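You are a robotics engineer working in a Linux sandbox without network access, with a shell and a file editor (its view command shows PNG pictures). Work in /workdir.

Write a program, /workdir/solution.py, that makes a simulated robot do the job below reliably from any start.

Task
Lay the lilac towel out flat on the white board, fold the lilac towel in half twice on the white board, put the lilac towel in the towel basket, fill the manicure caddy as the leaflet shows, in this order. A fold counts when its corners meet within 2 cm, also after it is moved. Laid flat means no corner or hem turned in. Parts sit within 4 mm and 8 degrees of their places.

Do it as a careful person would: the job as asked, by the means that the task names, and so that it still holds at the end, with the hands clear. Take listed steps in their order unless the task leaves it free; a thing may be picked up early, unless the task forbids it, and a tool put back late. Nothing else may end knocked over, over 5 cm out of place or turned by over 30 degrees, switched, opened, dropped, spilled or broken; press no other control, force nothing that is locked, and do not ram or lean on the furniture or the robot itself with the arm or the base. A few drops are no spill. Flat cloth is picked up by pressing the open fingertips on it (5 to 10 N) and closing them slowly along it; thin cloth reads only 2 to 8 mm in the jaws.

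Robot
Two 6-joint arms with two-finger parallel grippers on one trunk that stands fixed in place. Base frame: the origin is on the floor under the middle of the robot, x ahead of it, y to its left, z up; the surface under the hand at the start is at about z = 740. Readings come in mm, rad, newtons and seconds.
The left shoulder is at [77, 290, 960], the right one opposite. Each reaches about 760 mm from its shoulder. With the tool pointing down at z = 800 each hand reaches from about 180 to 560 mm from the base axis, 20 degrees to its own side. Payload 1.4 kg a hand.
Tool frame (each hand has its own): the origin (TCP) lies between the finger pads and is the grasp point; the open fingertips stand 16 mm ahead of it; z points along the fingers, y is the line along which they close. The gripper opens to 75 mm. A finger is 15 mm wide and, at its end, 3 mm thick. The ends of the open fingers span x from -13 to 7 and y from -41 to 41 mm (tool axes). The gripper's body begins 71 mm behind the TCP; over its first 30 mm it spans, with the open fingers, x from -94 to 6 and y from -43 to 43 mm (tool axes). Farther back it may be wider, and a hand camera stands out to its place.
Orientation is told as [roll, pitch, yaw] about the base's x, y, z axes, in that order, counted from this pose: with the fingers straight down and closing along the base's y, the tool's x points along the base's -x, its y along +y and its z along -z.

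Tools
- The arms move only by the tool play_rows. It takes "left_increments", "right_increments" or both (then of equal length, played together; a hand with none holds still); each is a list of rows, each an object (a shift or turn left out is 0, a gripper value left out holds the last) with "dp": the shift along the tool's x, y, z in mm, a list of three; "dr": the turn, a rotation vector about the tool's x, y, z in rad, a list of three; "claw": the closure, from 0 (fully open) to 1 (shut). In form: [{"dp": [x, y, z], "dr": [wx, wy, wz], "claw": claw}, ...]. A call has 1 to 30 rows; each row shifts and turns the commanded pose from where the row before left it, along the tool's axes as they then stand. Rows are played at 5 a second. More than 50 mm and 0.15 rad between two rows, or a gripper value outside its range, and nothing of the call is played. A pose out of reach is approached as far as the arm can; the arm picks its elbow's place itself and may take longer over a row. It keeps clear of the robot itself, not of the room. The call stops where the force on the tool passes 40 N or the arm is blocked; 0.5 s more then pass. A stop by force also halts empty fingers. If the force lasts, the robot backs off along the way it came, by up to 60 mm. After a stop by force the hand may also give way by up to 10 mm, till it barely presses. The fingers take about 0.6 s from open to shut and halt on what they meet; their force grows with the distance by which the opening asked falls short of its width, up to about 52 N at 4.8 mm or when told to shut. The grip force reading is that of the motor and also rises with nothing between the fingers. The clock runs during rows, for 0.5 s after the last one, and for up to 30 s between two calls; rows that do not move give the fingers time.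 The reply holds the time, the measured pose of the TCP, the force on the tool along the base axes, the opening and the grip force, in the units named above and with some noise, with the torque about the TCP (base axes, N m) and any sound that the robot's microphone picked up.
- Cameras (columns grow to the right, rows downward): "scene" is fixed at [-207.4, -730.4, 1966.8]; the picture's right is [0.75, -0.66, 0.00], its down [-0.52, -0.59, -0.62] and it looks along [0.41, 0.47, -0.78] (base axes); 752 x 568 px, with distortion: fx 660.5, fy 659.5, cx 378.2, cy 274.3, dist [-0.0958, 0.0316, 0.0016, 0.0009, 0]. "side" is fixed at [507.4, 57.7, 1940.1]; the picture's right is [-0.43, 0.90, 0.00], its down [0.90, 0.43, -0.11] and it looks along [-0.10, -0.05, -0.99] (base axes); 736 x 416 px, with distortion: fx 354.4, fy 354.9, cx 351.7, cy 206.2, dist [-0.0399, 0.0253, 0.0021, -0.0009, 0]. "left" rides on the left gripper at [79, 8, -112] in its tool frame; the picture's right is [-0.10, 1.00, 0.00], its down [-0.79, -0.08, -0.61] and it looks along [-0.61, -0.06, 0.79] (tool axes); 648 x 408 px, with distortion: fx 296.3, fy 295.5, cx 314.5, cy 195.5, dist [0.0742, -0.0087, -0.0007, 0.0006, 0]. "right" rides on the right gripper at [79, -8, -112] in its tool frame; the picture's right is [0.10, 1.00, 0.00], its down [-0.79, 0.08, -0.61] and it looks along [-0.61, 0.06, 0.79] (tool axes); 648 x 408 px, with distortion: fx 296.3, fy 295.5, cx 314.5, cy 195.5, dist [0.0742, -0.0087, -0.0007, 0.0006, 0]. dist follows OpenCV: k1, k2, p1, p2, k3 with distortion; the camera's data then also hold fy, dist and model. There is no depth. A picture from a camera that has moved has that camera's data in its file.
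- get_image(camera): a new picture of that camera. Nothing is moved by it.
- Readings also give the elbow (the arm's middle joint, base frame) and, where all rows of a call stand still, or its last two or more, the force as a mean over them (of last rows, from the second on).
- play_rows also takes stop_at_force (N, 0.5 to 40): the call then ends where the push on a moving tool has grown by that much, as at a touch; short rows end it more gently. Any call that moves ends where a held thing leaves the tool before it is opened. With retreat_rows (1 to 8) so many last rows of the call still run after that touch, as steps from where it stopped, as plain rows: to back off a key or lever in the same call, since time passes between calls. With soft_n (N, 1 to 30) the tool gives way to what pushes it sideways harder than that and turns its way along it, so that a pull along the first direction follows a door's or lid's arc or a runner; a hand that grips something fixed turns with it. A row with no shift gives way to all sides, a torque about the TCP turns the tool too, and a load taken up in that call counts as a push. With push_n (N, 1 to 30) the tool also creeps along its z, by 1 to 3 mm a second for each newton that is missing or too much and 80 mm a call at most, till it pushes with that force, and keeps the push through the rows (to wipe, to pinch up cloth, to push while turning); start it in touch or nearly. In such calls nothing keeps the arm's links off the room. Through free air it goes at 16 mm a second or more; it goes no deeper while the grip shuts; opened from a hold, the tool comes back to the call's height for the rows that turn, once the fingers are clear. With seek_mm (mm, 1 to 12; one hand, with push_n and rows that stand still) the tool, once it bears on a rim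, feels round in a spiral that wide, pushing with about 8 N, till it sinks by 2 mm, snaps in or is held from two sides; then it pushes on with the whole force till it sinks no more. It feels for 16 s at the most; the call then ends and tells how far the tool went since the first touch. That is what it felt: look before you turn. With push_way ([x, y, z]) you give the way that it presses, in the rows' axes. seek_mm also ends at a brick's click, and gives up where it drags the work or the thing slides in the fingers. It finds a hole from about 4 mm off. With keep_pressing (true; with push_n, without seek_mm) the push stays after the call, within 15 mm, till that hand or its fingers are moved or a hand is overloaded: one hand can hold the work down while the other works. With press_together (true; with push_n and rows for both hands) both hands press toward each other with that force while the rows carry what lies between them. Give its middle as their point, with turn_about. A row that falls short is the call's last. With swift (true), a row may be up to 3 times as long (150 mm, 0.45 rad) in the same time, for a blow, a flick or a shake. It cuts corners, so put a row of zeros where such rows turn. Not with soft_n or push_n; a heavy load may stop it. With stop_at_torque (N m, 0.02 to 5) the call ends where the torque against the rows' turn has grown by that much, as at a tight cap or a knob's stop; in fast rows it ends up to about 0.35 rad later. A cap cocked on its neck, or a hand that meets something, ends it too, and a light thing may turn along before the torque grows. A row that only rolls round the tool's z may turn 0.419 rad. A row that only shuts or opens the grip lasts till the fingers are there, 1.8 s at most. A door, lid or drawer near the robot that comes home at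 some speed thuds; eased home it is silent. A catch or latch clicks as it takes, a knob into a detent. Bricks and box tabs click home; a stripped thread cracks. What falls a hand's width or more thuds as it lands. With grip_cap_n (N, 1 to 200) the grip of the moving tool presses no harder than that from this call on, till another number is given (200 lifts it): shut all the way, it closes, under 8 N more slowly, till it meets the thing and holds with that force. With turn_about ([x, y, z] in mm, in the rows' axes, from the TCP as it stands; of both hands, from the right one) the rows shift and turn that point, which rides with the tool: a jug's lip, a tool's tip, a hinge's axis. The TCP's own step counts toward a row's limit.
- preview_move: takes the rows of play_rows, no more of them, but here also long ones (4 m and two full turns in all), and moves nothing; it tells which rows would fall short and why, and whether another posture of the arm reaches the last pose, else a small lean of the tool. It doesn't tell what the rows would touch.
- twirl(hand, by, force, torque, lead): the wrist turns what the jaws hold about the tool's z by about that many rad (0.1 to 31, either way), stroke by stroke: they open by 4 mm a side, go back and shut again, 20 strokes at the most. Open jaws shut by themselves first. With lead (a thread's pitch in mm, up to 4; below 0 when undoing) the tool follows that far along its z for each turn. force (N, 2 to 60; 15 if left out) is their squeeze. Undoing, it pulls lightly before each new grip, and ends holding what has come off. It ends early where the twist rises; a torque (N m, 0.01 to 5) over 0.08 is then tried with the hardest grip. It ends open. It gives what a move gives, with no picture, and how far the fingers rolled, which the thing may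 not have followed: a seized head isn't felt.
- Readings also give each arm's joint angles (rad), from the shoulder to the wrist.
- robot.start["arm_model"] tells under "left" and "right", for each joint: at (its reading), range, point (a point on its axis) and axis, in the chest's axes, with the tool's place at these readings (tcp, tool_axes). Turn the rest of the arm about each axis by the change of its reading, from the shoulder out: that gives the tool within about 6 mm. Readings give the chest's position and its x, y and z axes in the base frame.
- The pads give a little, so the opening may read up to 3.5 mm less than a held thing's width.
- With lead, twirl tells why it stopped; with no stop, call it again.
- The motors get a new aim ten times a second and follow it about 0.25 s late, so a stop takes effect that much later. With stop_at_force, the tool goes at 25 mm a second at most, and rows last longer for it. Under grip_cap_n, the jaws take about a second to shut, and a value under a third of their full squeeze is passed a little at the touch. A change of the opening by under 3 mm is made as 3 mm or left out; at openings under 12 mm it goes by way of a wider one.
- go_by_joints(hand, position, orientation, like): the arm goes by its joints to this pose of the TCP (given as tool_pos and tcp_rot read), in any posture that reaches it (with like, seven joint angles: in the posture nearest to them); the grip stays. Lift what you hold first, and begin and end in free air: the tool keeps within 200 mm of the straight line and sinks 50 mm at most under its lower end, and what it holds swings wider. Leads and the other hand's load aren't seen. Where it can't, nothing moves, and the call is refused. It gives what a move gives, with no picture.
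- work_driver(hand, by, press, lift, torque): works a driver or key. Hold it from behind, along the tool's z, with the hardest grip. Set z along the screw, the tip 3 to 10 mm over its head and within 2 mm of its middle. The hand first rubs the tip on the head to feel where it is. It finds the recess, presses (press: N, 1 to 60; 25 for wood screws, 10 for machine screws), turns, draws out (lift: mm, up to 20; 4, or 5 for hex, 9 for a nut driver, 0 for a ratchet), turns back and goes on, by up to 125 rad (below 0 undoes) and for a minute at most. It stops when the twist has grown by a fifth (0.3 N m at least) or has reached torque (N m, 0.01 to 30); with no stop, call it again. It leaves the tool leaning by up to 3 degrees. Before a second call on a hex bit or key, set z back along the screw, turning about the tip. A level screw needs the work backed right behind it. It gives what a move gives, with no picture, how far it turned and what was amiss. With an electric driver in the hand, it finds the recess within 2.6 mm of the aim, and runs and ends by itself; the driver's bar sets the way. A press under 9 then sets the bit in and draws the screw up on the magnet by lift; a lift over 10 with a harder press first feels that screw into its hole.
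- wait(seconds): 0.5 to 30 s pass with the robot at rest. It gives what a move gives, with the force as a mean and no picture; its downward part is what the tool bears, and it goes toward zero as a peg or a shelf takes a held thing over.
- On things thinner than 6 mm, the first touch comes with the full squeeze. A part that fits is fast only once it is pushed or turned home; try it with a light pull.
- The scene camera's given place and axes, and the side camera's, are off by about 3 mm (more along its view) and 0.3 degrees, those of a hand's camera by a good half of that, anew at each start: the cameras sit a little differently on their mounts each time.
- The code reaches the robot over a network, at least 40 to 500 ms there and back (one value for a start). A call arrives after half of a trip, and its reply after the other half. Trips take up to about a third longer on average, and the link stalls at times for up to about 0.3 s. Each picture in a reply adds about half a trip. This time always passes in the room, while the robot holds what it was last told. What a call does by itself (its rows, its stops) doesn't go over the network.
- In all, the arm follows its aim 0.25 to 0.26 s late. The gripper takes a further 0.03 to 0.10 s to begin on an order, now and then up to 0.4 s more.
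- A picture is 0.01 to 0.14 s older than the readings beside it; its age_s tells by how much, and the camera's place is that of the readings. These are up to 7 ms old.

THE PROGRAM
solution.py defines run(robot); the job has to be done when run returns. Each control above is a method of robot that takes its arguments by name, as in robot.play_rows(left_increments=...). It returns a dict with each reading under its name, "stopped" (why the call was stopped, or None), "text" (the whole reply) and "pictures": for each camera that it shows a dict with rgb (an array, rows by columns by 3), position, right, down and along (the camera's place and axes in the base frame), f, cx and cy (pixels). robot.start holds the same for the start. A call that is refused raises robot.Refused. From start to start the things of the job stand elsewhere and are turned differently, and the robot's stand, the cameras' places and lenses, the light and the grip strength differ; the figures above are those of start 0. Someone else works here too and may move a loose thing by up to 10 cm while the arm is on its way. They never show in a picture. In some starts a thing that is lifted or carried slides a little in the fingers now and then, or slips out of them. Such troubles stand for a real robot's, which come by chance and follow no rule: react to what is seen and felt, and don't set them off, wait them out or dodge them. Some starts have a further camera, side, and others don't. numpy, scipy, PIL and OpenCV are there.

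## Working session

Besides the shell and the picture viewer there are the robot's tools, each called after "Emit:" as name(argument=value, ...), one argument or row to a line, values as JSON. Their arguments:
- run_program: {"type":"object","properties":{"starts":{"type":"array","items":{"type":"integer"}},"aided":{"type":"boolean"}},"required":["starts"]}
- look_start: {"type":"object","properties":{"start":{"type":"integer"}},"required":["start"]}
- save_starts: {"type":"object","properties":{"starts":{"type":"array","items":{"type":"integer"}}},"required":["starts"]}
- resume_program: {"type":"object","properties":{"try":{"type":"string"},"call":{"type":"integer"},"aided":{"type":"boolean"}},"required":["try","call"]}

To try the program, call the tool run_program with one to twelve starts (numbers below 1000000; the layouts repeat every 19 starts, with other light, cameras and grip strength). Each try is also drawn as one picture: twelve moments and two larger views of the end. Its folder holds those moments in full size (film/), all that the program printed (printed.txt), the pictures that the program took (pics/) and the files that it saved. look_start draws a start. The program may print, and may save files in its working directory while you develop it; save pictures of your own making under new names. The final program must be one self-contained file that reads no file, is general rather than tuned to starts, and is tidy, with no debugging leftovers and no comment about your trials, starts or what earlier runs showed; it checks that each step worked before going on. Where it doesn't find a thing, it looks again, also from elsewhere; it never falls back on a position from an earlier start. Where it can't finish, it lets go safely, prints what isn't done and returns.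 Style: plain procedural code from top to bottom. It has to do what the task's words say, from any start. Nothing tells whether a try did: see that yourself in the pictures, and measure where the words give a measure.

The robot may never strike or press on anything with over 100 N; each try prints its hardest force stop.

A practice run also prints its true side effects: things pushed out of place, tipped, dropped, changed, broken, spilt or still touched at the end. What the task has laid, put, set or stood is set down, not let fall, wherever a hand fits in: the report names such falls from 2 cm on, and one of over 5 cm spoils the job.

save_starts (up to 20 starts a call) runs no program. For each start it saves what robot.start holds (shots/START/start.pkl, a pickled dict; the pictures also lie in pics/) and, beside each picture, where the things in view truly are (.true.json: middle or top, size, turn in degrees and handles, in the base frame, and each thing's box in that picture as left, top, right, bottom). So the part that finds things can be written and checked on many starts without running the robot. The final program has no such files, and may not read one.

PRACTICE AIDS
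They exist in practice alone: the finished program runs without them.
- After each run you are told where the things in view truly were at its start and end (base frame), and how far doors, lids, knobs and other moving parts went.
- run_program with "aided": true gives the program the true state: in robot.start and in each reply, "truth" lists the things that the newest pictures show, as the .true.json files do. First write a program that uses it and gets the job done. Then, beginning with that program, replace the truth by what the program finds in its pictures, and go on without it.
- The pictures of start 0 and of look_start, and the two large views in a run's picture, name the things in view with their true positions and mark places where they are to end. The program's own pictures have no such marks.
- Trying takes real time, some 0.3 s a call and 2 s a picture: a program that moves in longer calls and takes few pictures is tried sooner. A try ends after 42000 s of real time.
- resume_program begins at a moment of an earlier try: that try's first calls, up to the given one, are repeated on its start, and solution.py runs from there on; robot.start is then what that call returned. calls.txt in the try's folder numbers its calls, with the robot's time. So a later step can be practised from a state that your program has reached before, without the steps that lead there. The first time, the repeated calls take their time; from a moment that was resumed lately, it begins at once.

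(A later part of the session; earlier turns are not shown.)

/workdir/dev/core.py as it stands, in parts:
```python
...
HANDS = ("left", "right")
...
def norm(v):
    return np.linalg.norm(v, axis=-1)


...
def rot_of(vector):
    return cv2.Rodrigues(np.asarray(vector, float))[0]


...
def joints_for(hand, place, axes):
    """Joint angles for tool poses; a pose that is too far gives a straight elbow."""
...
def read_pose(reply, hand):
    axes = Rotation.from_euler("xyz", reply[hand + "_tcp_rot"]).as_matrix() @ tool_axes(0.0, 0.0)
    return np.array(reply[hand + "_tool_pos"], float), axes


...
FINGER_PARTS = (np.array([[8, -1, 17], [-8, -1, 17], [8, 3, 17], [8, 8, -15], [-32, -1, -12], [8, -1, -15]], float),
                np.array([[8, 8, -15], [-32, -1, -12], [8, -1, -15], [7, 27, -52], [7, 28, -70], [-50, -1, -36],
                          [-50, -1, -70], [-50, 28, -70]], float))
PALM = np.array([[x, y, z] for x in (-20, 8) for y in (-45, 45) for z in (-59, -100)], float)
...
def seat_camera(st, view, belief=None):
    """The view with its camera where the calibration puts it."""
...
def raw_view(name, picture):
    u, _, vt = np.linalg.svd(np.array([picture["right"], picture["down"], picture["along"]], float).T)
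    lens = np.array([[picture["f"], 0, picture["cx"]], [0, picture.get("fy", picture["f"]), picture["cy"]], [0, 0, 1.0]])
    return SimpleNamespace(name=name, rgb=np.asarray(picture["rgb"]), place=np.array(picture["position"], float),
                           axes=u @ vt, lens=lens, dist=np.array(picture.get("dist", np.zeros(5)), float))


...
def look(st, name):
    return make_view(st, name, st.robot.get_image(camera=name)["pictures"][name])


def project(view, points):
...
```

```bash
cd /workdir; cat src/30_cam.py src/90_run.py dev/build.py dev/exp.py
```

```text
# ---------------------------------------------------------------- cameras and self-calibration
#
# One Kalman filter holds, for each arm, joint offsets (6), sag of shoulder and elbow (2), a shift of
# its foot (3), the camera's seat (6) and the play that the joints have at present (6), and then
# x, y and yaw of the board and of the caddy.

ARM_SIGMA = np.r_[np.radians([0.7, 1.5, 1.5, 2.5, 1.5, 1.2, 0.5, 0.5]), 7.0, 3.0, 3.0,
                  [1.2] * 3, [0.003] * 3, np.radians([0.15, 0.15, 0.2, 0.3, 0.3, 0.3])]
SLOT = {"left": slice(0, 23), "right": slice(23, 46), "board": slice(46, 49), "caddy": slice(49, 52)}
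FINGER_PARTS = (np.array([[8, -1, 17], [-8, -1, 17], [8, 3, 17], [8, 8, -15], [-32, -1, -12], [8, -1, -15]], float),
                np.array([[8, 8, -15], [-32, -1, -12], [8, -1, -15], [7, 27, -52], [7, 28, -70], [-50, -1, -36],
                          [-50, -1, -70], [-50, 28, -70]], float))
PALM = np.array([[x, y, z] for x in (-20, 8) for y in (-45, 45) for z in (-59, -100)], float)


def true_joints(st, hand, q, belief=None):
    x = (st.belief if belief is None else belief)[SLOT[hand]]
    forearm = np.sin(q[1] + q[2] - FOREARM_BEND)
    sag = np.array([0, x[6] * (np.sin(q[1]) + forearm - 1.5), x[7] * (forearm - 0.9), 0, 0, 0])
    return q + x[:6] + sag + x[17:] * np.exp(-norm(q - st.seen_at[hand]) / 0.8)


def true_pose(st, hand, q, belief=None):
    place, axes = chain(hand, true_joints(st, hand, q, belief))[:2]
    return place + (st.belief if belief is None else belief)[SLOT[hand]][8:11], axes


def joints_to_read(st, hand, place, axes):
    """The joint readings at which the tool truly has this pose."""
    q = joints_for(hand, place - st.belief[SLOT[hand]][8:11], axes)
    middle = q.reshape(-1, 6).mean(0)
    return q - (true_joints(st, hand, middle) - middle)


def seat_camera(st, view, belief=None):
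    """The view with its camera where the calibration puts it."""
    x = (st.belief if belief is None else belief)[SLOT[view.name]]
    place, axes = true_pose(st, view.name, view.q, belief)
    seat, seat_axes = st.seat[view.name]
    return SimpleNamespace(**{**vars(view), "place": place + axes @ (seat + x[11:14]), "tool": place, "tool_axes": axes,
                              "axes": axes @ rot_of(x[14:17]) @ seat_axes})


def raw_view(name, picture):
    u, _, vt = np.linalg.svd(np.array([picture["right"], picture["down"], picture["along"]], float).T)
    lens = np.array([[picture["f"], 0, picture["cx"]], [0, picture.get("fy", picture["f"]), picture["cy"]], [0, 0, 1.0]])
    return SimpleNamespace(name=name, rgb=np.asarray(picture["rgb"]), place=np.array(picture["position"], float),
                           axes=u @ vt, lens=lens, dist=np.array(picture.get("dist", np.zeros(5)), float))


def make_view(st, name, picture):
    view = raw_view(name, picture)
    view.soft = cv2.GaussianBlur(view.rgb.astype(np.float32), (0, 0), 0.7) + 3.0
    view.free = np.ones(view.rgb.shape[:2], np.uint8)
    if name not in HANDS:
        return view
    seat, seat_axes = st.seat[name]
    axes = view.axes @ seat_axes.T
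    view.q = joints_for(name, view.place - axes @ seat, axes)
    half = st.reply[name + "_grip_width"] / 2
    own = SimpleNamespace(place=seat, axes=seat_axes, lens=view.lens, dist=view.dist)
    for part in [PALM] + [(part + [0, half, 0]) * [1, side, 1] for part in FINGER_PARTS for side in (-1, 1)]:
        cv2.fillConvexPoly(view.free, cv2.convexHull(np.int32(project(own, part))), 0)
    view.free = cv2.erode(view.free, np.ones((7, 7), np.uint8))
    return seat_camera(st, view)


def look(st, name):
    return make_view(st, name, st.robot.get_image(camera=name)["pictures"][name])


def project(view, points):
    local = (np.asarray(points, float) - view.place) @ view.axes
    depth = np.maximum(local[..., 2], 1.0)
    x, y = local[..., 0] / depth, local[..., 1] / depth
    k1, k2, p1, p2, k3 = view.dist
    r2 = np.minimum(x * x + y * y, 2.2)
    gain = 1 + r2 * (k1 + r2 * (k2 + r2 * k3))
    u = view.lens[0, 0] * (x * gain + 2 * p1 * x * y + p2 * (r2 + 2 * x * x)) + view.lens[0, 2]
    v = view.lens[1, 1] * (y * gain + p1 * (r2 + 2 * y * y) + 2 * p2 * x * y) + view.lens[1, 2]
    return np.clip(np.stack([u, v], -1), -5000, 5000)


def rays(view, pixels):
    pixels = np.asarray(pixels, float)
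    flat = cv2.undistortPointsIter(pixels.reshape(-1, 1, 2), view.lens, view.dist, None, None, (3, 20, 1e-7))
    return (at_height(flat.reshape(-1, 2), 1.0) @ view.axes.T).reshape(pixels.shape[:-1] + (3,))


def on_level(view, pixels, z):
    way = rays(view, pixels)
    return view.place + way * ((z - view.place[2]) / way[..., 2])[..., None]


def sample(image, pixels):
    """The image's values at these pixels; zero outside the picture."""
    flat = pixels.reshape(-1, 2).astype(np.float32)
    rows = -(-len(flat) // 1024)
    grid = np.resize(flat, (rows, 1024, 2))
    values = cv2.remap(image.astype(np.float32), grid[..., 0], grid[..., 1], cv2.INTER_LINEAR)
    return values.reshape((-1,) + image.shape[2:])[:len(flat)].reshape(pixels.shape[:-1] + image.shape[2:])


def in_sight(view, pixels):
    return sample(view.free, pixels) > 0.99


def level_grid(low, high, step, z):
    """Points on a level; the first index runs along x, the second along y."""
    x, y = np.meshgrid(np.arange(low[0], high[0], step), np.arange(low[1], high[1], step), indexing="ij")
    return np.stack([x, y, np.full_like(x, z)], -1)


def placed(pose, points):
    """Points of a thing that stands at pose (x, y, yaw), in the base frame."""
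    return np.asarray(points, float) @ turn(2, pose[2]).T + [pose[0], pose[1], 0.0]


def local_to(pose, points):
    return (np.asarray(points, float)[..., :2] - pose[:2]) @ turn(2, pose[2])[:2, :2]


def pose_of(st, thing):
    return st.belief[SLOT[thing]].copy()


def set_pose(st, thing, pose, spread):
    """Take a thing's pose as newly found, to within spread."""
    slot = SLOT[thing]
    st.belief[slot] = pose
    st.doubt[slot, :] = st.doubt[:, slot] = 0
    st.doubt[slot, slot] = np.diag(np.array([spread, spread, spread / 200]) ** 2)


def loosen(st, thing, spread):
    st.doubt[SLOT[thing], SLOT[thing]] += np.diag(np.array([spread, spread, spread / 200]) ** 2)


def register(st, view, thing, find_edges, reaches, least):
    """Fit the calibration and the thing's pose to its edges in a hand's picture.

    find_edges(view, pose, reach) gives points of the thing, the pixels where its edges were found within
    reach of them, and the edges' normals. Returns the view as corrected, or None if they do not fit.
    """
    hand = view.name
    play = np.arange(SLOT[hand].stop - 6, SLOT[hand].stop)
    kept = np.ones(len(st.belief))
    kept[play] = 0.8 * np.exp(-norm(view.q - st.seen_at[hand]) / 0.8)
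    prior, doubt = st.belief * kept, st.doubt * np.outer(kept, kept)
    doubt[play, play] += ARM_SIGMA[17:] ** 2 * (1 - kept[play] ** 2)
    seen_before, st.seen_at[hand] = st.seen_at[hand], view.q
    used = np.r_[SLOT[hand], SLOT[thing]]
    steps = np.r_[ARM_SIGMA, 1.0, 1.0, 0.005] * 0.01
    belief, trust = prior.copy(), np.linalg.inv(doubt)

    def pixels(guess, points):
        return project(seat_camera(st, view, guess), placed(guess[SLOT[thing]], points))

    for reach in reaches:
        points, found, normals = find_edges(seat_camera(st, view, belief), belief[SLOT[thing]], reach)
        if len(points) < least:
            st.seen_at[hand] = seen_before
            return None
        now = pixels(belief, points)
        slope = np.zeros((len(points), len(belief)))
        for index, step in zip(used, steps):
            slope[:, index] = ((pixels(belief + step * (np.arange(len(belief)) == index), points) - now) * normals).sum(1) / step
        miss = ((found - now) * normals).sum(1)
        change = np.zeros(len(belief))
        for scale in (reach, reach / 2, reach / 4, reach / 6):
            left = miss - slope @ change
            weight = 1 / (1 + (left / max(scale, 0.6)) ** 2) ** 2 * min(1.0, 25 / len(points)) / 0.5 ** 2
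            gained = trust + slope.T @ (slope * weight[:, None])
            change = np.linalg.solve(gained, slope.T @ (weight * miss) + trust @ (prior - belief))
        belief += change
    fits = np.abs(miss - slope @ change) < 1.2
    if fits.sum() < least or fits.mean() < 0.6 or (belief - prior) @ trust @ (belief - prior) > 45:
        st.seen_at[hand] = seen_before
        return None
    st.belief, st.doubt = belief, np.linalg.inv(gained)
    return seat_camera(st, view)


def edge_profiles(view, points, along, outward, reach):
    """Lines of pixels across a modelled edge, running outward: middles, normals, offsets and pixels."""
    middle = project(view, points)
    way = unit(project(view, points + along) - middle)
    normals = np.stack([-way[:, 1], way[:, 0]], -1)
    normals *= np.sign(((project(view, points + outward) - middle) * normals).sum(1))[:, None]
    offsets = np.arange(-reach - 3, reach + 3.1, 0.5)
    return middle, normals, offsets, middle[:, None] + offsets[None, :, None] * normals[:, None]


def step_offset(profiles, offsets, best, span):
    """Where each profile makes its step, within the window of span samples that starts at best."""
    window = np.take_along_axis(profiles, best[:, None] + np.arange(span + 1), 1)
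    share = np.clip((window - window[:, :1]) / (window[:, -1:] - window[:, :1] + 1e-9), 0, 1)
    return offsets[best + span] - 0.5 * (share.sum(1) - 0.5)


# ---------------------------------------------------------------- the white board

def warmth(colours):
    """Low on the board and the towel, high on wood."""
    return np.log((colours[..., 0] + 1e-3) / (colours[..., 2] + 1e-3))


def rectangle(size):
    return np.array([[1, 1], [-1, 1], [-1, -1], [1, -1]]) * np.asarray(size) / 2


def board_edges(view, pose, reach):
    corners = at_height(rectangle(BOARD_SIZE), BOARD_Z)
    points = np.concatenate([np.linspace(a, b, 70)[1:-1] for a, b in zip(corners, np.roll(corners, -1, 0))])
    along = np.repeat(unit(np.roll(corners, -1, 0) - corners), 68, 0) @ turn(2, pose[2]).T
    middle, normals, offsets, lines = edge_profiles(view, placed(pose, points), along, np.cross(along, UP), reach)
    colours, free = sample(view.soft, lines), in_sight(view, lines)
    warm, blue, span = warmth(colours), colours[..., 2], 12
    rise = warm[:, span:] - warm[:, :-span]
    rise *= free[:, span:] & free[:, :-span] & (blue[:, :-span] > np.maximum(85, 1.15 * blue[:, span:]))
    rise *= (warm[:, :-span] < 0.5) & (colours[:, :-span, 1] > 0.97 * blue[:, :-span]) & (colours[:, span:, 0] > 60)
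    best, good = rise.argmax(1), rise.max(1) > 0.25
    offset = step_offset(blue, offsets, best, span)
    return points[good], (middle + offset[:, None] * normals)[good], normals[good]


def best_rectangle(score, grid, size, bands, yaws):
    """The pose of a rectangle that best fits a map. bands: (from, to, weight), by distance outside its outline."""
    step = grid[1, 0, 0] - grid[0, 0, 0]
    half = int((norm(size) / 2 + 30) / step)
    offsets = level_grid([-half * step] * 2, [(half + 0.5) * step] * 2, step, 0.0)
    best = (-np.inf, None)
    for yaw in yaws:
        outside = (np.abs(local_to(np.array([0, 0, yaw]), offsets)) - np.asarray(size) / 2).max(-1)
        kernel = np.zeros(outside.shape, np.float32)
        for low, high, weight in bands:
            band = (outside >= low) & (outside < high)
            kernel[band] = weight / band.sum()
        fit = cv2.filter2D(score.astype(np.float32), -1, kernel, borderType=cv2.BORDER_CONSTANT)
        cell = np.unravel_index(fit.argmax(), fit.shape)
        best = max(best, (fit[cell], np.r_[grid[cell][:2], yaw]), key=lambda item: item[0])
    return best


def find_board(st, views):
    """Search these views for the board; True if it is there."""
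    grid = level_grid((100, -520), (900, 520), 5.0, BOARD_Z)
    votes, count = np.zeros(grid.shape[:2]), np.zeros(grid.shape[:2])
    for view in views:
        pixels = project(view, grid)
        colours, free = sample(view.soft, pixels), in_sight(view, pixels)
        warm, light = warmth(colours), colours[..., 0] > 0.45 * np.percentile(view.soft[..., 0], 97)
        vote = free * light * np.clip((0.47 - warm) / 0.08, -1, 1)
        votes, count = votes + vote, count + np.abs(vote)
    fit, pose = best_rectangle(votes / np.maximum(count, 1), grid, BOARD_SIZE, ((-35, -5, 1), (5, 30, -1)),
                               np.radians(np.arange(-90, 90, 3)))
    if fit > 0.7:
        set_pose(st, "board", pose, 10.0)
    return fit > 0.7


def look_at_board(st, hand):
    """A picture by this hand, its camera's pose corrected by the board's edges where they show."""
    view = look(st, hand)
    view = register(st, view, "board", board_edges, (28, 12, 5, 3), 40) or view
    return view


def start_state(robot):
    start = robot.start
    st = SimpleNamespace(robot=robot, reply=start, seat={}, aim={}, seen_at={}, claw={})
    st.belief = np.zeros(52)
    st.doubt = np.diag(np.r_[ARM_SIGMA, ARM_SIGMA, [100.0, 100.0, 1.0] * 2] ** 2)
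    for hand in HANDS:
        place, axes = read_pose(start, hand)
        view = raw_view(hand, start["pictures"][hand] if hand in start.get("pictures", {})
                        else robot.get_image(camera=hand)["pictures"][hand])
        st.seat[hand] = (axes.T @ (view.place - place), axes.T @ view.axes)
        st.aim[hand] = st.seen_at[hand] = joints_for(hand, place, axes)
        st.claw[hand] = 1 - start[hand + "_grip_width"] / 75.0
    return st


import glob,sys
def source(upto='99'):
    return ''.join(open(f).read() for f in sorted(glob.glob('/workdir/src/*.py')) if f.split('/')[-1][:2]<=upto)
if __name__=='__main__':
    s=source(sys.argv[2] if len(sys.argv)>2 else '99')
    open('/workdir/dev/core.py','w').write(s)
    if len(sys.argv)>1:
        open('/workdir/solution.py','w').write(s+(open(sys.argv[1]).read() if sys.argv[1]!='-' else ''))
import time, os, pickle
from kin import *
class X:
    def __init__(s,robot):
        s.robot=robot; s.LOG=[]; s.last=robot.start
        s.cmd={h:pose(robot.start,h) for h in ('left','right')}
        s.arm={h:load_arm(robot.start,h) for h in ('left','right')} if 'arm_model' in robot.start else None
        s.truth=robot.start.get('truth')
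    def show(s,tag,r,t0,hands=('left','right')):
        s.last=r
        s.LOG.append((tag,r,dict(s.cmd)))
        print(tag,'t',r['t'],'real %.1f'%(time.time()-t0),r['stopped'],[l for l in r['text'].split('\n') if not l.startswith(('left','right','chest','t:'))])
        for h in hands:
            p,R=pose(r,h)
            print('   ',h,'cmd',np.round(s.cmd[h][0],1),'err',np.round(p-s.cmd[h][0],1),np.round(np.degrees(logr(R@s.cmd[h][1].T)),2),'F',r[h+'_force'],'w',r[h+'_grip_width'],r[h+'_grip_force'])
    def go(s,tag,n=None,claw=None,hold=0,opt={},speed=30,**tg):
        kw=dict(opt)
        if n is None:
            n=max(1,int(np.ceil(max(max(np.linalg.norm(np.array(p)-s.cmd[h][0])/speed,np.linalg.norm(logr(s.cmd[h][1].T@R))/0.13) for h,(p,R) in tg.items()))))
        for h,(p,R) in tg.items():
            p0,Ra=s.cmd[h]; p=np.array(p,float)
            w=logr(Ra.T@R)/n
            rows=[];Rc=Ra
            for i in range(n):
                row={'dp':(Rc.T@(p-p0)/n).tolist(),'dr':w.tolist()}
                if claw is not None: row['claw']=claw
                rows.append(row); Rc=Rc@rv(w)
            kw[h+'_increments']=rows+[{}]*hold; s.cmd[h]=(p,R)
        t0=time.time(); r=s.robot.play_rows(**kw); s.show(tag,r,t0,list(tg)); return r
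    def pic(s,c):
        t0=time.time(); r=s.robot.get_image(camera=c); print('pic',c,'real %.1f'%(time.time()-t0)); s.LOG.append(('pic '+c,r,dict(s.cmd),s.last)); return r
    def save(s): pickle.dump(s.LOG,open('log.pkl','wb'))
```

View /workdir/start0/pics/000_scene.png

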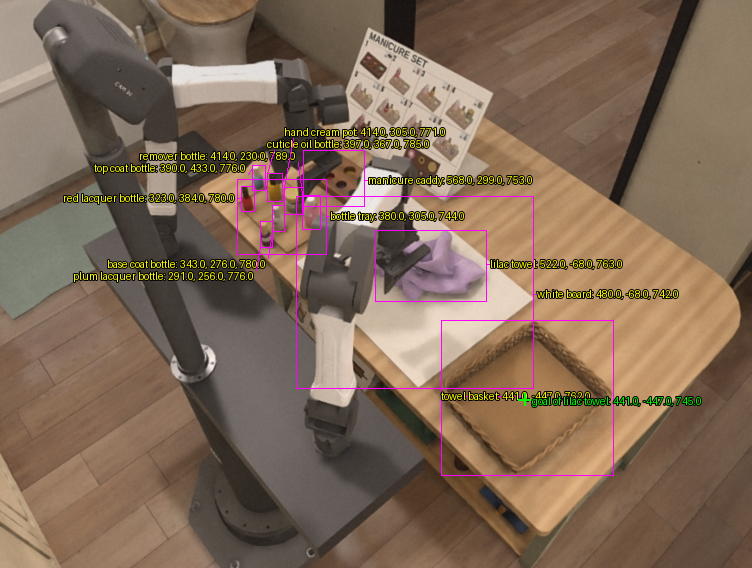

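View /workdir/start0/pics/000_side.png

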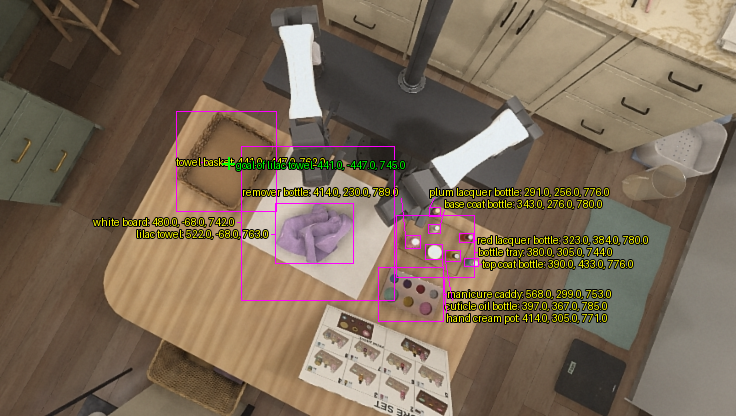

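```bash
cd /workdir; ls runs/003_start0 runs/003_start0/pics runs/004_start0/pics v; cat shots/0/pics/000_side.true.json; cat dev/cam.py dev/mont.py; cat solution.py
```

```text
runs/003_start0:
calls.txt
film
film.png
log.pkl
pics
printed.txt
solution.py

runs/003_start0/pics:
000_left.json
000_left.png
000_right.json
000_right.png
000_scene.json
000_scene.png
000_side.json
000_side.png
002_scene.json
002_scene.png
003_side.json
003_side.png
004_left.json
004_left.png
005_right.json
005_right.png
010_left.json
010_left.png
011_right.json
011_right.png
012_scene.json
012_scene.png
014_left.json
014_left.png

runs/004_start0/pics:
000_left.json
000_left.png
000_right.json
000_right.png
000_scene.json
000_scene.png
000_side.json
000_side.png
002_scene.json
002_scene.png
004_left.json
004_left.png
007_left.json
007_left.png
009_left.json
009_left.png
012_left.json
012_left.png
014_left.json
014_left.png
017_left.json
017_left.png
019_left.json
019_left.png
022_left.json
022_left.png
024_left.json
024_left.png
027_left.json
027_left.png
031_right.json
031_right.png
033_right.json
033_right.png
036_right.json
036_right.png
038_right.json
038_right.png
041_right.json
041_right.png
043_right.json
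043_right.png
045_right.json
045_right.png
048_right.json
048_right.png
050_right.json
050_right.png
053_right.json
053_right.png
057_right.json
057_right.png
059_right.json
059_right.png
061_right.json
061_right.png
065_right.json
065_right.png
067_right.json
067_right.png
068_scene.json
068_scene.png
070_right.json
070_right.png
071_scene.json
071_scene.png
072_side.json
072_side.png
074_left.json
074_left.png
081_scene.json
081_scene.png
082_side.json
082_side.png
085_right.json
085_right.png
088_scene.json
088_scene.png
089_side.json
089_side.png

v:
cal.pkl
m1.png
m2.png
z1.png
{"time_s": 0.0, "things": [{"name": "lilac towel", "centre": [522.0, -68.0, 763.0], "corners": [[434.0, -114.0, 748.0], [614.0, -173.0, 760.0], [615.0, -25.0, 778.0], [435.0, 19.0, 751.0]], "top_z": 805.0, "own_corners": [[450.0, 14.0, 748.0], [434.0, -114.0, 748.0], [596.0, -112.0, 748.0], [537.0, 18.0, 748.0]], "lies_open": 0.31, "box": [275, 203, 353, 263]}, {"name": "white board", "top": [480.0, -68.0, 744.0], "size": [440.0, 360.0], "yaw": -91.0}, {"name": "towel basket", "top": [441.0, -447.0, 745.0], "size": [208.0, 248.0], "yaw": -94.0}, {"name": "manicure caddy", "centre": [568.0, 299.0, 753.0], "size": [184.0, 112.0, 26.0], "yaw": -86.0, "tilt": 0, "foot_top_z": [740.0, 766.0], "box": [378, 267, 443, 321]}, {"name": "base coat bottle", "centre": [343.0, 276.0, 780.0], "size": [27.0, 27.0, 72.0], "yaw": -90.0, "tilt": 0, "foot_top_z": [744.0, 816.0], "box": [428, 224, 440, 233]}, {"name": "red lacquer bottle", "centre": [323.0, 384.0, 780.0], "size": [27.0, 27.0, 72.0], "yaw": 168.0, "tilt": 0, "foot_top_z": [744.0, 816.0], "box": [459, 233, 473, 242]}, {"name": "plum lacquer bottle", "centre": [291.0, 256.0, 776.0], "size": [27.0, 27.0, 72.0], "yaw": -20.0, "tilt": 0, "foot_top_z":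 [740.0, 812.0], "box": [429, 207, 440, 216]}, {"name": "top coat bottle", "centre": [390.0, 433.0, 776.0], "size": [27.0, 27.0, 72.0], "yaw": 117.0, "tilt": 0, "foot_top_z": [740.0, 812.0], "box": [464, 258, 478, 266]}, {"name": "remover bottle", "centre": [414.0, 230.0, 789.0], "size": [40.0, 40.0, 90.0], "yaw": -90.0, "tilt": 0, "foot_top_z": [744.0, 834.0], "box": [405, 235, 420, 248]}, {"name": "cuticle oil bottle", "centre": [397.0, 367.0, 785.0], "size": [32.0, 32.0, 82.0], "yaw": 113.0, "tilt": 0, "foot_top_z": [744.0, 826.0], "box": [445, 250, 460, 261]}, {"name": "hand cream pot", "centre": [414.0, 305.0, 771.0], "size": [46.0, 46.0, 54.0], "yaw": -90.0, "tilt": 0, "foot_top_z": [744.0, 798.0], "box": [425, 244, 442, 259]}, {"name": "white board", "centre": [480.0, -68.0, 742.0], "size": [440.0, 360.0, 5.0], "yaw": -91.0, "tilt": 0, "foot_top_z": [740.0, 745.0], "box": [241, 146, 394, 300]}, {"name": "bottle tray", "centre": [380.0, 305.0, 744.0], "size": [225.0, 150.0, 8.0], "yaw": -90.0, "tilt": 0, "foot_top_z": [740.0, 748.0], "box": [396, 215, 474, 277]}, {"name": "towel basket", "centre": [441.0, -447.0, 762.0], "size": [240.0, 280.0, 44.0], "yaw": -94.0, "tilt": 0, "foot_top_z": [740.0, 784.0], "box": [176, 111, 276, 211]}]}import numpy as np, cv2, json, pickle
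from kin import *
def mkcam(p):
    R=np.array([p['right'],p['down'],p['along']],float).T
    u,_,vt=np.linalg.svd(R)
    return dict(c=np.array(p['position'],float),R=u@vt,K=np.array([[p['f'],0,p['cx']],[0,p.get('fy',p['f']),p['cy']],[0,0,1.]]),d=np.array(p.get('dist',np.zeros(5)),float),rgb=p.get('rgb'))
def loadpic(f):
    p=json.load(open(f[:-4]+'.json')); p['rgb']=cv2.imread(f)[:,:,::-1].copy(); return mkcam(p)
def project(cam,P):
    Q=(np.asarray(P,float)-cam['c'])@cam['R']
    z=np.maximum(Q[...,2],1e-3);x=Q[...,0]/z;y=Q[...,1]/z
    k1,k2,p1,p2,k3=cam['d']; r2=np.minimum(x*x+y*y,2.5)
    g=1+r2*(k1+r2*(k2+r2*k3)); K=cam['K']
    return np.stack([K[0,0]*(x*g+2*p1*x*y+p2*(r2+2*x*x))+K[0,2],K[1,1]*(y*g+p1*(r2+2*y*y)+2*p2*x*y)+K[1,2]],-1)
def rays(cam,uv):
    uv=np.asarray(uv,float); n=cv2.undistortPointsIter(uv.reshape(-1,1,2),cam['K'],cam['d'],None,None,(3,20,1e-7)).reshape(-1,2)
    return (np.c_[n,np.ones(len(n))]@cam['R'].T).reshape(uv.shape[:-1]+(3,))
def onplane(cam,uv,z):
    d=rays(cam,uv); return cam['c']+d*((z-cam['c'][2])/d[...,2])[...,None]
def topview(cam,x0,x1,y0,y1,z,res=1.0):
    X,Y=np.meshgrid(np.arange(x1,x0,-res),np.arange(y1,y0,-res),indexing='ij')
    uv=project(cam,np.stack([X,Y,np.full_like(X,z)],-1)).astype(np.float32)
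    return cv2.remap(cam['rgb'],uv[...,0],uv[...,1],cv2.INTER_CUBIC)
def boxpts(c,size,yaw,z):
    R=rv([0,0,np.radians(yaw)])
    return np.array([np.r_[c[:2],z]+R@np.array([a*size[0]/2,b*size[1]/2,0]) for a,b in((1,1),(1,-1),(-1,-1),(-1,1))])
def poly(im,cam,P,col,s=1):
    P=np.concatenate([np.linspace(a,b,20) for a,b in zip(P,np.roll(P,-1,0))])
    cv2.polylines(im,[np.int32(np.clip((project(cam,P)+0.5)*s-0.5,-3000,3000)*16)],True,col,1,cv2.LINE_AA,4)
def circ(c,r,z,n=24):
    t=np.linspace(0,2*np.pi,n,endpoint=False); return np.c_[c[0]+r*np.cos(t),c[1]+r*np.sin(t),np.full(n,z)]
def overlay(cam,truth,s=1):
    im=cv2.resize(cam['rgb'][:,:,::-1].copy(),None,fx=s,fy=s,interpolation=cv2.INTER_CUBIC)
    for t in truth:
        if 'own_corners' in t:
            for i,c in enumerate(t['own_corners']):
                u=tuple(np.int32(np.clip(project(cam,c),-3000,3000)*s)); cv2.circle(im,u,3,(0,255,0),1); cv2.putText(im,str(i),u,0,0.5,(0,255,0),1)
        elif 'centre' in t and ('bottle'==t['name'][-6:] or 'pot' in t['name']):
            poly(im,cam,circ(t['centre'],t['size'][0]/2,t['foot_top_z'][0]),(0,255,0),s)
        elif 'centre' in t: poly(im,cam,boxpts(t['centre'],t['size'],t['yaw'],t['foot_top_z'][1]),(0,255,0),s)
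    return im
import cv2, numpy as np, sys
def mont(files,out,cols=3,w=660,h=500):
    ims=[]
    for f in files:
        im=cv2.imread(f) if isinstance(f,str) else f
        s=min(w/im.shape[1],h/im.shape[0])
        im=cv2.resize(im,None,fx=s,fy=s,interpolation=cv2.INTER_AREA if s<1 else cv2.INTER_CUBIC)
        c=np.zeros((h,w,3),np.uint8); c[:im.shape[0],:im.shape[1]]=im
        if isinstance(f,str): cv2.putText(c,f[-30:],(4,14),0,0.45,(0,255,255),1)
        ims.append(c)
    while len(ims)%cols: ims.append(np.zeros((h,w,3),np.uint8))
    cv2.imwrite(out,np.vstack([np.hstack(ims[i:i+cols]) for i in range(0,len(ims),cols)]))
if __name__=='__main__':
    mont(sys.argv[5:],sys.argv[1],int(sys.argv[2]),int(sys.argv[3]),int(sys.argv[4]))
import sys; sys.path.insert(0,'/workdir/dev')
from exp import *
from cam import *
def run(robot):
    x=X(robot); go=x.go; pic=x.pic; cmd=x.cmd
    T={t['name']:t for t in x.truth if 'centre' in t}
    B=np.array(T['white board']['centre']); tw=T['lilac towel']
    park={'left':((200,520,960),ori(1.0,0.1)),'right':((200,-520,960),ori(-1.0,0.1))}
    rng=np.random.default_rng(int(B[0]))
    try:
        go('park',**park); pic('scene')
        for h,sg in (('left',1),('right',-1)):
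            n=0
            while n<10:
                p=B+[rng.uniform(-170,60),sg*rng.uniform(-60,200),0]; p[2]=rng.uniform(860,960)
                az=np.arctan2(p[1]-300*sg,p[0]-60)
                R=ori(az+rng.uniform(-1.3,1.3),rng.uniform(-0.25,0.4))
                if p[0]<250: continue
                ok=True
                for f in np.linspace(0.2,1,5):
                    q,e=ik(x.arm[h],cmd[h][0]+f*(p-cmd[h][0]),cmd[h][1]@rv(f*logr(cmd[h][1].T@R)))
                    if e>0.5 or q[3]>1.5: ok=False;break
                if not ok: continue
                go('cal',hold=1,**{h:(p,R)}); pic(h); n+=1
            go('park',**{h:park[h]})
        c=np.array(tw['own_corners'][1]); d=np.array(tw['centre'])-c; d[2]=0; d/=np.linalg.norm(d)
        g=c+20*d; yaw=np.arctan2(d[1],d[0]); R=ori(yaw,0)
        go('above',right=(np.r_[g[:2],850],R),claw=0.45); pic('right')
        go('above',right=(np.r_[g[:2],785],R),hold=1); pic('right')
        go('press',n=10,right=cmd['right'],opt=dict(push_n=7)); pic('right')
        t0=time.time(); r=robot.play_rows(right_increments=[{'claw':c} for c in np.linspace(0.5,1,10)]+[{}]*2,push_n=7); x.show('pinch',r,t0); pic('right')
        cmd['right']=pose(r,'right')
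        go('lift',right=(np.r_[g[:2],900],R)); pic('right'); pic('scene')
        go('lift',right=((420,-60,1200),ori(0.6,1.0))); pic('right'); pic('scene'); pic('side')
        go('look',left=((300,200,900),ori(-0.9,0.6))); pic('left')
        go('park',left=park['left'])
        go('lay',right=((500,50,1120),ori(0.6,0.7)))
        go('lay',right=((420,-80,900),ori(0.5,0.3)),speed=20)
        go('lay',right=((340,-220,790),ori(0.3,0.1)),speed=20); pic('scene'); pic('side')
        go('open',n=4,claw=0,right=cmd['right'])
        go('up',right=((300,-220,950),ori(0.5,0.1))); pic('right')
        go('park',right=park['right']); pic('scene'); pic('side')
    finally: x.save()
```

```bash
cd /workdir; P=runs/004_start0/pics; python3 dev/mont.py v/m1.png 3 660 430 $P/057_right.png $P/059_right.png $P/065_right.png $P/071_scene.png $P/074_left.png $P/085_right.png $P/088_scene.png $P/089_side.png $P/031_right.png
```

```text
(no output)
```

View /workdir/v/m1.png

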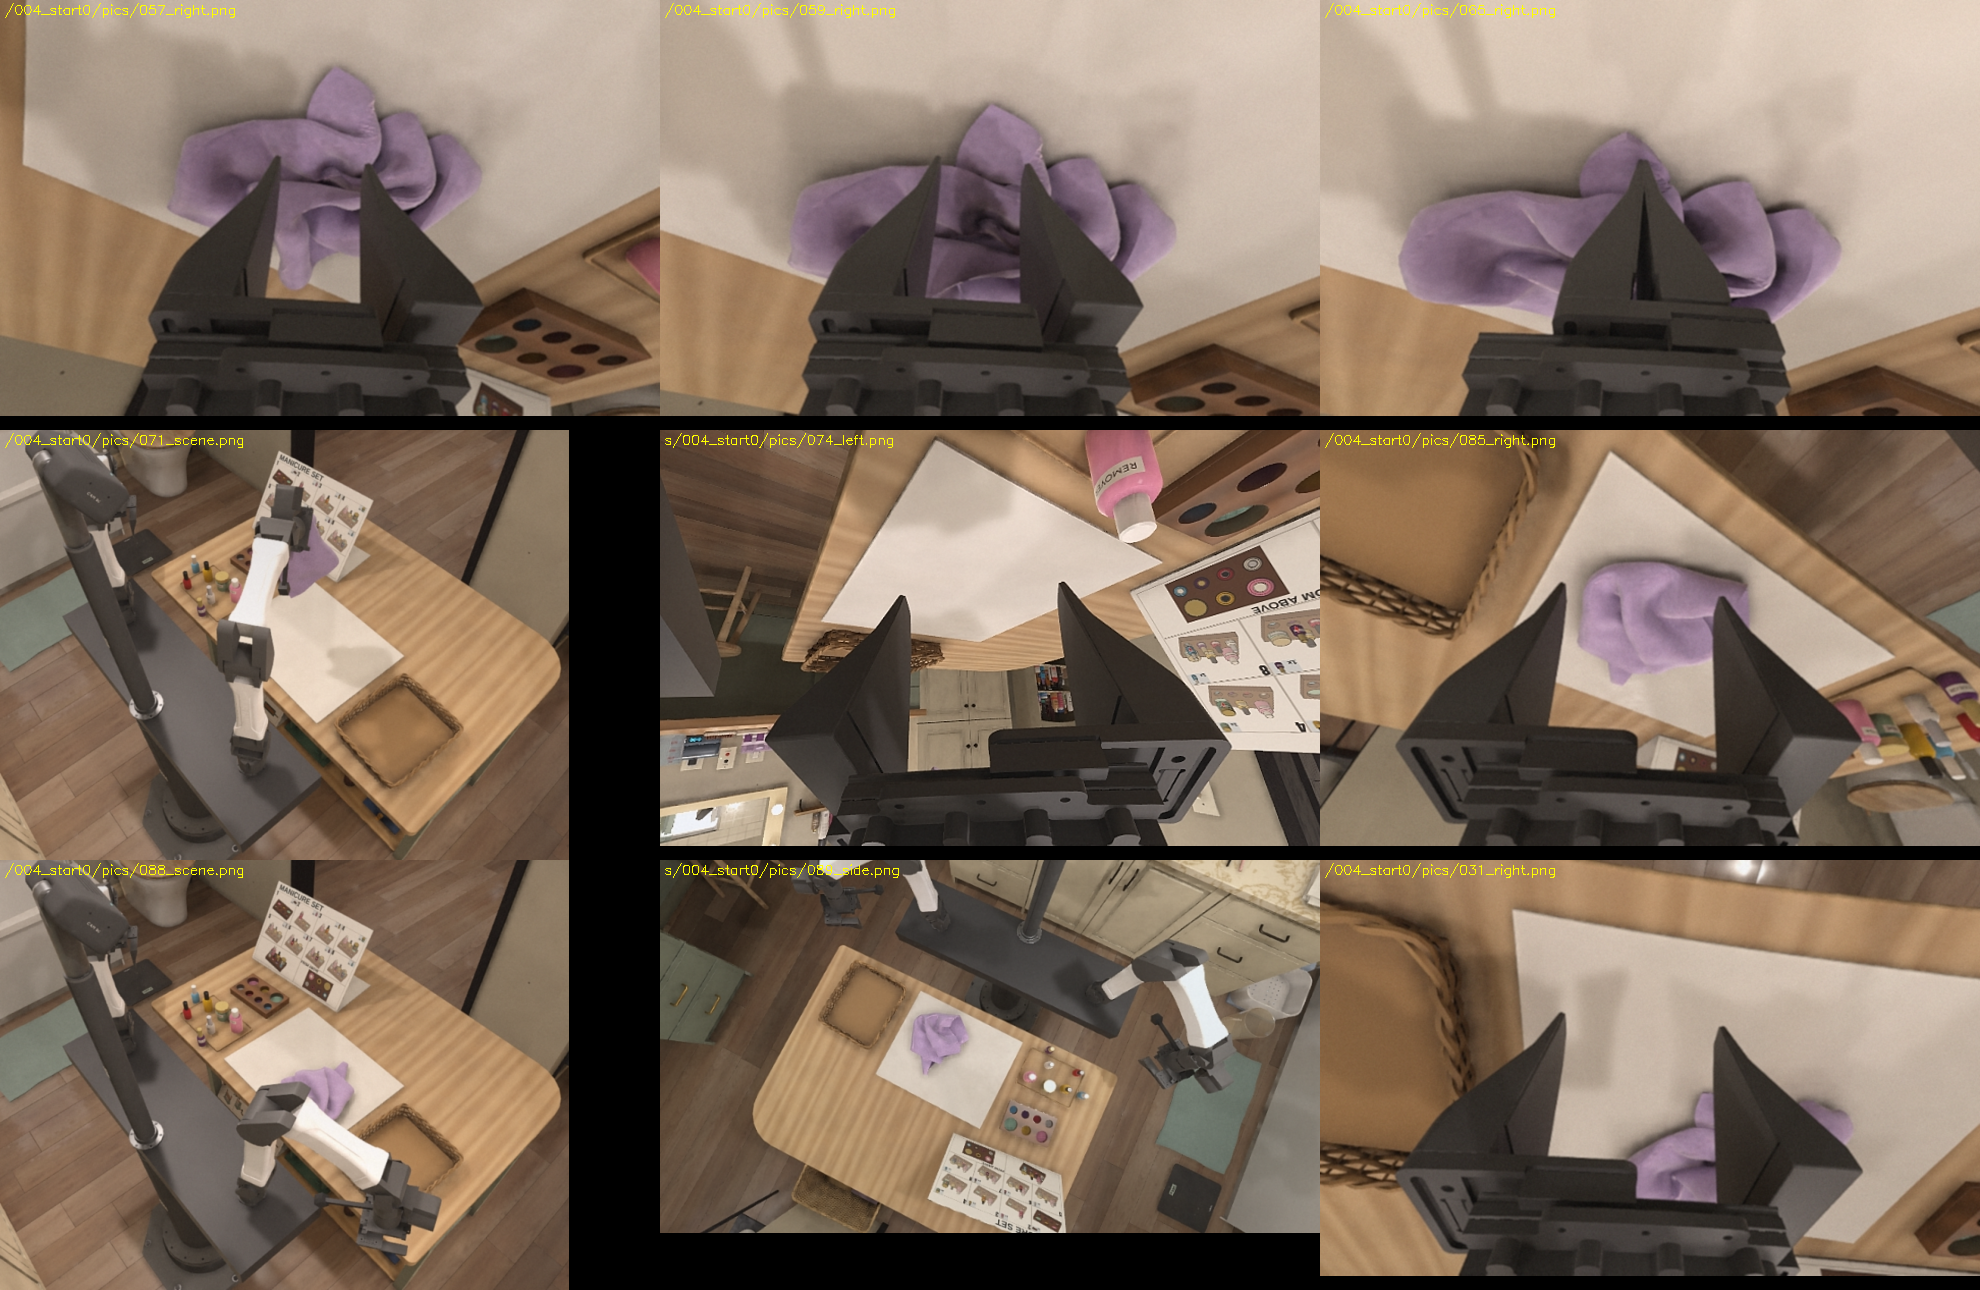

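```bash
cd /workdir; cat > dev/t9.py <<'E'
import pickle,numpy as np
L=pickle.load(open('runs/004_start0/log.pkl','rb'))
for e in L[48:]:
    r=e[1]; T=[t for t in (r.get('truth') or []) if 'own_corners' in t]
    print(e[0], r.get('t'), r.get('right_tool_pos'), T[0]['own_corners'] if T else None, T[0].get('lies_open') if T else '')
print(L[-1][1]['truth'][0])
E
python3 dev/t9.py; cat dev/t8.py; tail -30 runs/004_start0/calls.txt
```

```text
press 84.4 [452.1, -105.6, 770.0] [[450.0, 14.0, 748.0], [434.0, -107.0, 751.0], [596.0, -112.0, 748.0], [537.0, 18.0, 748.0]] 0.31
pic right None None [[450.0, 14.0, 748.0], [434.0, -107.0, 751.0], [596.0, -112.0, 748.0], [537.0, 18.0, 748.0]] 0.31
pinch 90.6 [454.0, -102.1, 766.6] [[451.0, 14.0, 748.0], [443.0, -116.0, 751.0], [599.0, -115.0, 748.0], [537.0, 18.0, 748.0]] 0.32
pic right None None [[451.0, 14.0, 748.0], [444.0, -116.0, 751.0], [599.0, -115.0, 748.0], [537.0, 18.0, 748.0]] 0.32
lift 92.7 [447.0, -106.8, 860.4] [[455.0, 17.0, 753.0], [436.0, -121.0, 748.0], [591.0, -110.0, 748.0], [542.0, 7.0, 748.0]] 0.25
pic right None None [[453.0, 11.0, 751.0], [436.0, -121.0, 748.0], [591.0, -110.0, 748.0], [542.0, 7.0, 748.0]] 0.25
pic scene None None [[454.0, 14.0, 753.0], [436.0, -121.0, 748.0], [591.0, -110.0, 748.0], [542.0, 7.0, 748.0]] 0.24
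lift 96.4 [423.4, -60.6, 1162.0] [[435.0, 13.0, 1053.0], [400.0, -54.0, 991.0], [493.0, -26.0, 1020.0], [479.0, -1.0, 1054.0]] 0.16
pic right None None [[436.0, 12.0, 1054.0], [401.0, -52.0, 991.0], [496.0, -27.0, 1020.0], [475.0, 2.0, 1054.0]] 0.16
pic scene None None [[433.0, 12.0, 1053.0], [399.0, -57.0, 992.0], [494.0, -24.0, 1020.0], [475.0, 2.0, 1054.0]] 0.16
pic side None None [[431.0, 13.0, 1054.0], [402.0, -52.0, 991.0], [494.0, -25.0, 1020.0], [475.0, 2.0, 1054.0]] 0.16
look 101.1 [423.4, -60.3, 1162.2] [[432.0, 13.0, 1054.0], [400.0, -54.0, 991.0], [494.0, -25.0, 1020.0], [475.0, 2.0, 1054.0]] 0.16
pic left None None [[432.0, 13.0, 1054.0], [400.0, -54.0, 991.0], [494.0, -25.0, 1020.0], [475.0, 2.0, 1054.0]] 0.16
park 105.1 [423.2, -60.3, 1162.4] [[433.0, 13.0, 1054.0], [400.0, -54.0, 992.0], [494.0, -25.0, 1020.0], [474.0, 2.0, 1054.0]] 0.16
lay 107.1 [478.8, 17.2, 1105.7] [[496.0, 84.0, 987.0], [447.0, 20.0, 931.0], [541.0, 55.0, 952.0], [530.0, 73.0, 985.0]] 0.16
lay 110.6 [408.0, -102.4, 883.7] [[462.0, -31.0, 748.0], [395.0, -59.0, 753.0], [503.0, -48.0, 748.0], [486.0, -35.0, 748.0]] 0.15
lay 113.3 [339.4, -235.9, 770.1] [[440.0, -41.0, 753.0], [393.0, -71.0, 750.0], [570.0, -110.0, 761.0], [513.0, -83.0, 758.0]] 0.31
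pic scene None None [[439.0, -41.0, 753.0], [393.0, -71.0, 750.0], [570.0, -110.0, 761.0], [513.0, -83.0, 758.0]] 0.31
pic side None None [[439.0, -41.0, 753.0], [393.0, -71.0, 750.0], [570.0, -110.0, 761.0], [513.0, -83.0, 758.0]] 0.31
open 115.9 [339.1, -237.1, 768.9] [[440.0, -41.0, 753.0], [392.0, -71.0, 749.0], [570.0, -110.0, 761.0], [514.0, -85.0, 759.0]] 0.34
up 117.8 [286.0, -246.6, 918.3] [[440.0, -41.0, 753.0], [392.0, -71.0, 749.0], [570.0, -110.0, 761.0], [514.0, -85.0, 759.0]] 0.34
pic right None None [[440.0, -41.0, 753.0], [392.0, -71.0, 749.0], [570.0, -110.0, 761.0], [514.0, -85.0, 759.0]] 0.34
park 121.2 [187.5, -540.0, 917.1] [[440.0, -41.0, 753.0], [392.0, -71.0, 749.0], [570.0, -110.0, 761.0], [514.0, -85.0, 759.0]] 0.34
pic scene None None [[440.0, -41.0, 753.0], [392.0, -71.0, 749.0], [570.0, -110.0, 761.0], [514.0, -85.0, 759.0]] 0.34
pic side None None [[440.0, -41.0, 753.0], [392.0, -71.0, 749.0], [570.0, -110.0, 761.0], [514.0, -85.0, 759.0]] 0.34
{'name': 'lilac towel', 'centre': [438.0, -144.0, 761.0], 'corners': [[415.0, -244.0, 772.0], [570.0, -110.0, 761.0], [390.0, -36.0, 748.0], [321.0, -104.0, 766.0]], 'top_z': 790.0, 'own_corners': [[440.0, -41.0, 753.0], [392.0, -71.0, 749.0], [570.0, -110.0, 761.0], [514.0, -85.0, 759.0]], 'lies_open': 0.34}
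import sys,pickle,time; sys.path.insert(0,'/workdir/dev')
import core; from core import *
from mont import mont
np.set_printoptions(precision=1,suppress=True,linewidth=200)
for i in range(19):
    s=pickle.load(open(f'shots/{i}/start.pkl','rb')); st=start_state(SimpleNamespace(start=s))
    import json
    b=[t for t in json.load(open(f'shots/{i}/pics/000_side.true.json'))['things'] if t['name']=='white board'][0]
    vs=[make_view(st,n,p) for n,p in s['pictures'].items() if n!='side']
    t=time.time(); ok=find_board(st,vs); p0=pose_of(st,'board')
    res=[register(st,v,'board',board_edges,(28,12,5,3),40) is not None for v in vs if v.name in HANDS]; p=pose_of(st,'board')
    print(i,ok,p0[:2]-b['top'][:2],round(np.degrees(p0[2])-90-b['yaw'],1),res,p[:2]-b['top'][:2],round(np.degrees(p[2])-90-b['yaw'],1),round(time.time()-t,2))
for k in (0,2,5):
    s=pickle.load(open(f'shots/{k}/start.pkl','rb')); st=start_state(SimpleNamespace(start=s))
    L=pickle.load(open(f'runs/004_start{k}/log.pkl','rb'))
    find_board(st,[make_view(st,n,p) for n,p in s['pictures'].items()])
    out=[]
    for i,l in enumerate(L):
        if l[0] in('pic left','pic right') and L[i-1][0] in('cal','above'):
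            h=l[0][4:]; st.reply=l[3]; v=make_view(st,h,l[1]['pictures'][h]); b0=pose_of(st,'board')
            w=register(st,v,'board',board_edges,(28,12,5,3),40)
            if w is None: out.append('FAIL'); continue
            out.append('%s%s'%(h[0],np.r_[local_to(b0,v.tool)-local_to(pose_of(st,'board'),w.tool),v.tool[2]-w.tool[2]]))
    print(k,' '.join(out)); print('  board',pose_of(st,'board')*[1,1,57.3])
    for h in HANDS: x=st.belief[SLOT[h]]; print('  ',h,np.degrees(x[:8]),x[8:14],np.degrees(x[14:17]))
im=v.rgb[:,:,::-1].copy(); im[v.free==0]//=2; im[...,1][v.free==0]+=60
v=vs[1]; im2=v.rgb[:,:,::-1].copy(); im2[v.free==0]//=2; im2[...,1][v.free==0]+=60
v=vs[2]; im3=v.rgb[:,:,::-1].copy(); im3[v.free==0]//=2; im3[...,1][v.free==0]+=60
mont([im,im2,im3],'v/m1.png',3,648,408)
44 75.4 s play_rows
45 79.5 s play_rows
46 79.7 s get_image
47 81.3 s play_rows
48 81.6 s get_image
49 84.4 s play_rows
50 84.6 s get_image
51 90.6 s play_rows
52 90.8 s get_image
53 92.7 s play_rows
54 92.9 s get_image
55 93.2 s get_image
56 96.4 s play_rows
57 96.6 s get_image
58 96.9 s get_image
59 97.2 s get_image
60 101.1 s play_rows
61 101.3 s get_image
62 105.1 s play_rows
63 107.1 s play_rows
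64 110.6 s play_rows
65 113.3 s play_rows
66 113.5 s get_image
67 113.9 s get_image
68 115.9 s play_rows
69 117.8 s play_rows
70 118.0 s get_image
71 121.2 s play_rows
72 121.4 s get_image
73 121.8 s get_image
```

```bash
cd /workdir; python3 - <<'E'
import re
s=open('src/30_cam.py').read()
old=s[s.index('def make_view('):s.index('def look(st, name)')]
new='''def finger_mask(st, hand, width):
    """The part of a hand's picture that its own gripper leaves free."""
    own = st.camera[hand]
    free = np.ones(own.rgb.shape[:2], np.uint8)
    for part in [PALM] + [(part + [0, width / 2, 0]) * [1, side, 1] for part in FINGER_PARTS for side in (-1, 1)]:
        cv2.fillConvexPoly(free, cv2.convexHull(np.int32(project(own, part))), 0)
    return cv2.erode(free, np.ones((7, 7), np.uint8))


def make_view(st, name, picture):
    view = raw_view(name, picture)
    view.soft = cv2.GaussianBlur(view.rgb.astype(np.float32), (0, 0), 0.7) + 3.0
    if name not in HANDS:
        view.free = np.ones(view.rgb.shape[:2], np.uint8)
        return view
    axes = view.axes @ st.camera[name].axes.T
    view.q = joints_for(name, view.place - axes @ st.camera[name].place, axes)
    view.free = finger_mask(st, name, st.reply[name + "_grip_width"])
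    return seat_camera(st, view)


'''
s=s.replace(old,new)
s=s.replace('''    seat, seat_axes = st.seat[view.name]
    return SimpleNamespace(**{**vars(view), "place": place + axes @ (seat + x[11:14]), "tool": place, "tool_axes": axes,
                              "axes": axes @ rot_of(x[14:17]) @ seat_axes})''','''    own = st.camera[view.name]
    return SimpleNamespace(**{**vars(view), "place": place + axes @ (own.place + x[11:14]), "tool": place,
                              "tool_axes": axes, "axes": axes @ rot_of(x[14:17]) @ own.axes})''')
open('src/30_cam.py','w').write(s)
s=open('src/90_run.py').read()
s=s.replace('seat={}','camera={}').replace('''        st.seat[hand] = (axes.T @ (view.place - place), axes.T @ view.axes)
''','''        view.place, view.axes = axes.T @ (view.place - place), axes.T @ view.axes
        st.camera[hand] = view
''')
open('src/90_run.py','w').write(s)
E
python3 - <<'E'
import pickle,numpy as np,sys
sys.path.insert(0,'/workdir/dev')
import os; os.system('python3 /workdir/dev/build.py')
from core import *
np.set_printoptions(precision=2,suppress=True,linewidth=200)
L=pickle.load(open('/workdir/runs/004_start0/log.pkl','rb'))
prev={}
for e in L:
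    r=e[1]
    if 't' not in r: continue
    for h in HANDS:
        q=joints_for(h,*read_pose(r,h)); a=joints_for(h,*e[2][h])
        if h in prev and norm(a-prev[h])>1e-3:
            print(e[0],h[0],'da',np.degrees(a-prev[h]).round(0),'lag',np.degrees(a-q)*np.sign(a-prev[h]), 'dq',np.degrees(q-np.array(r[h+'_joint angles'])).round(1))
        prev[h]=a
E
```

```text
Traceback (most recent call last):
  File "<stdin>", line 14, in <module>
ValueError: operands could not be broadcast together with shapes (6,) (7,) 
```

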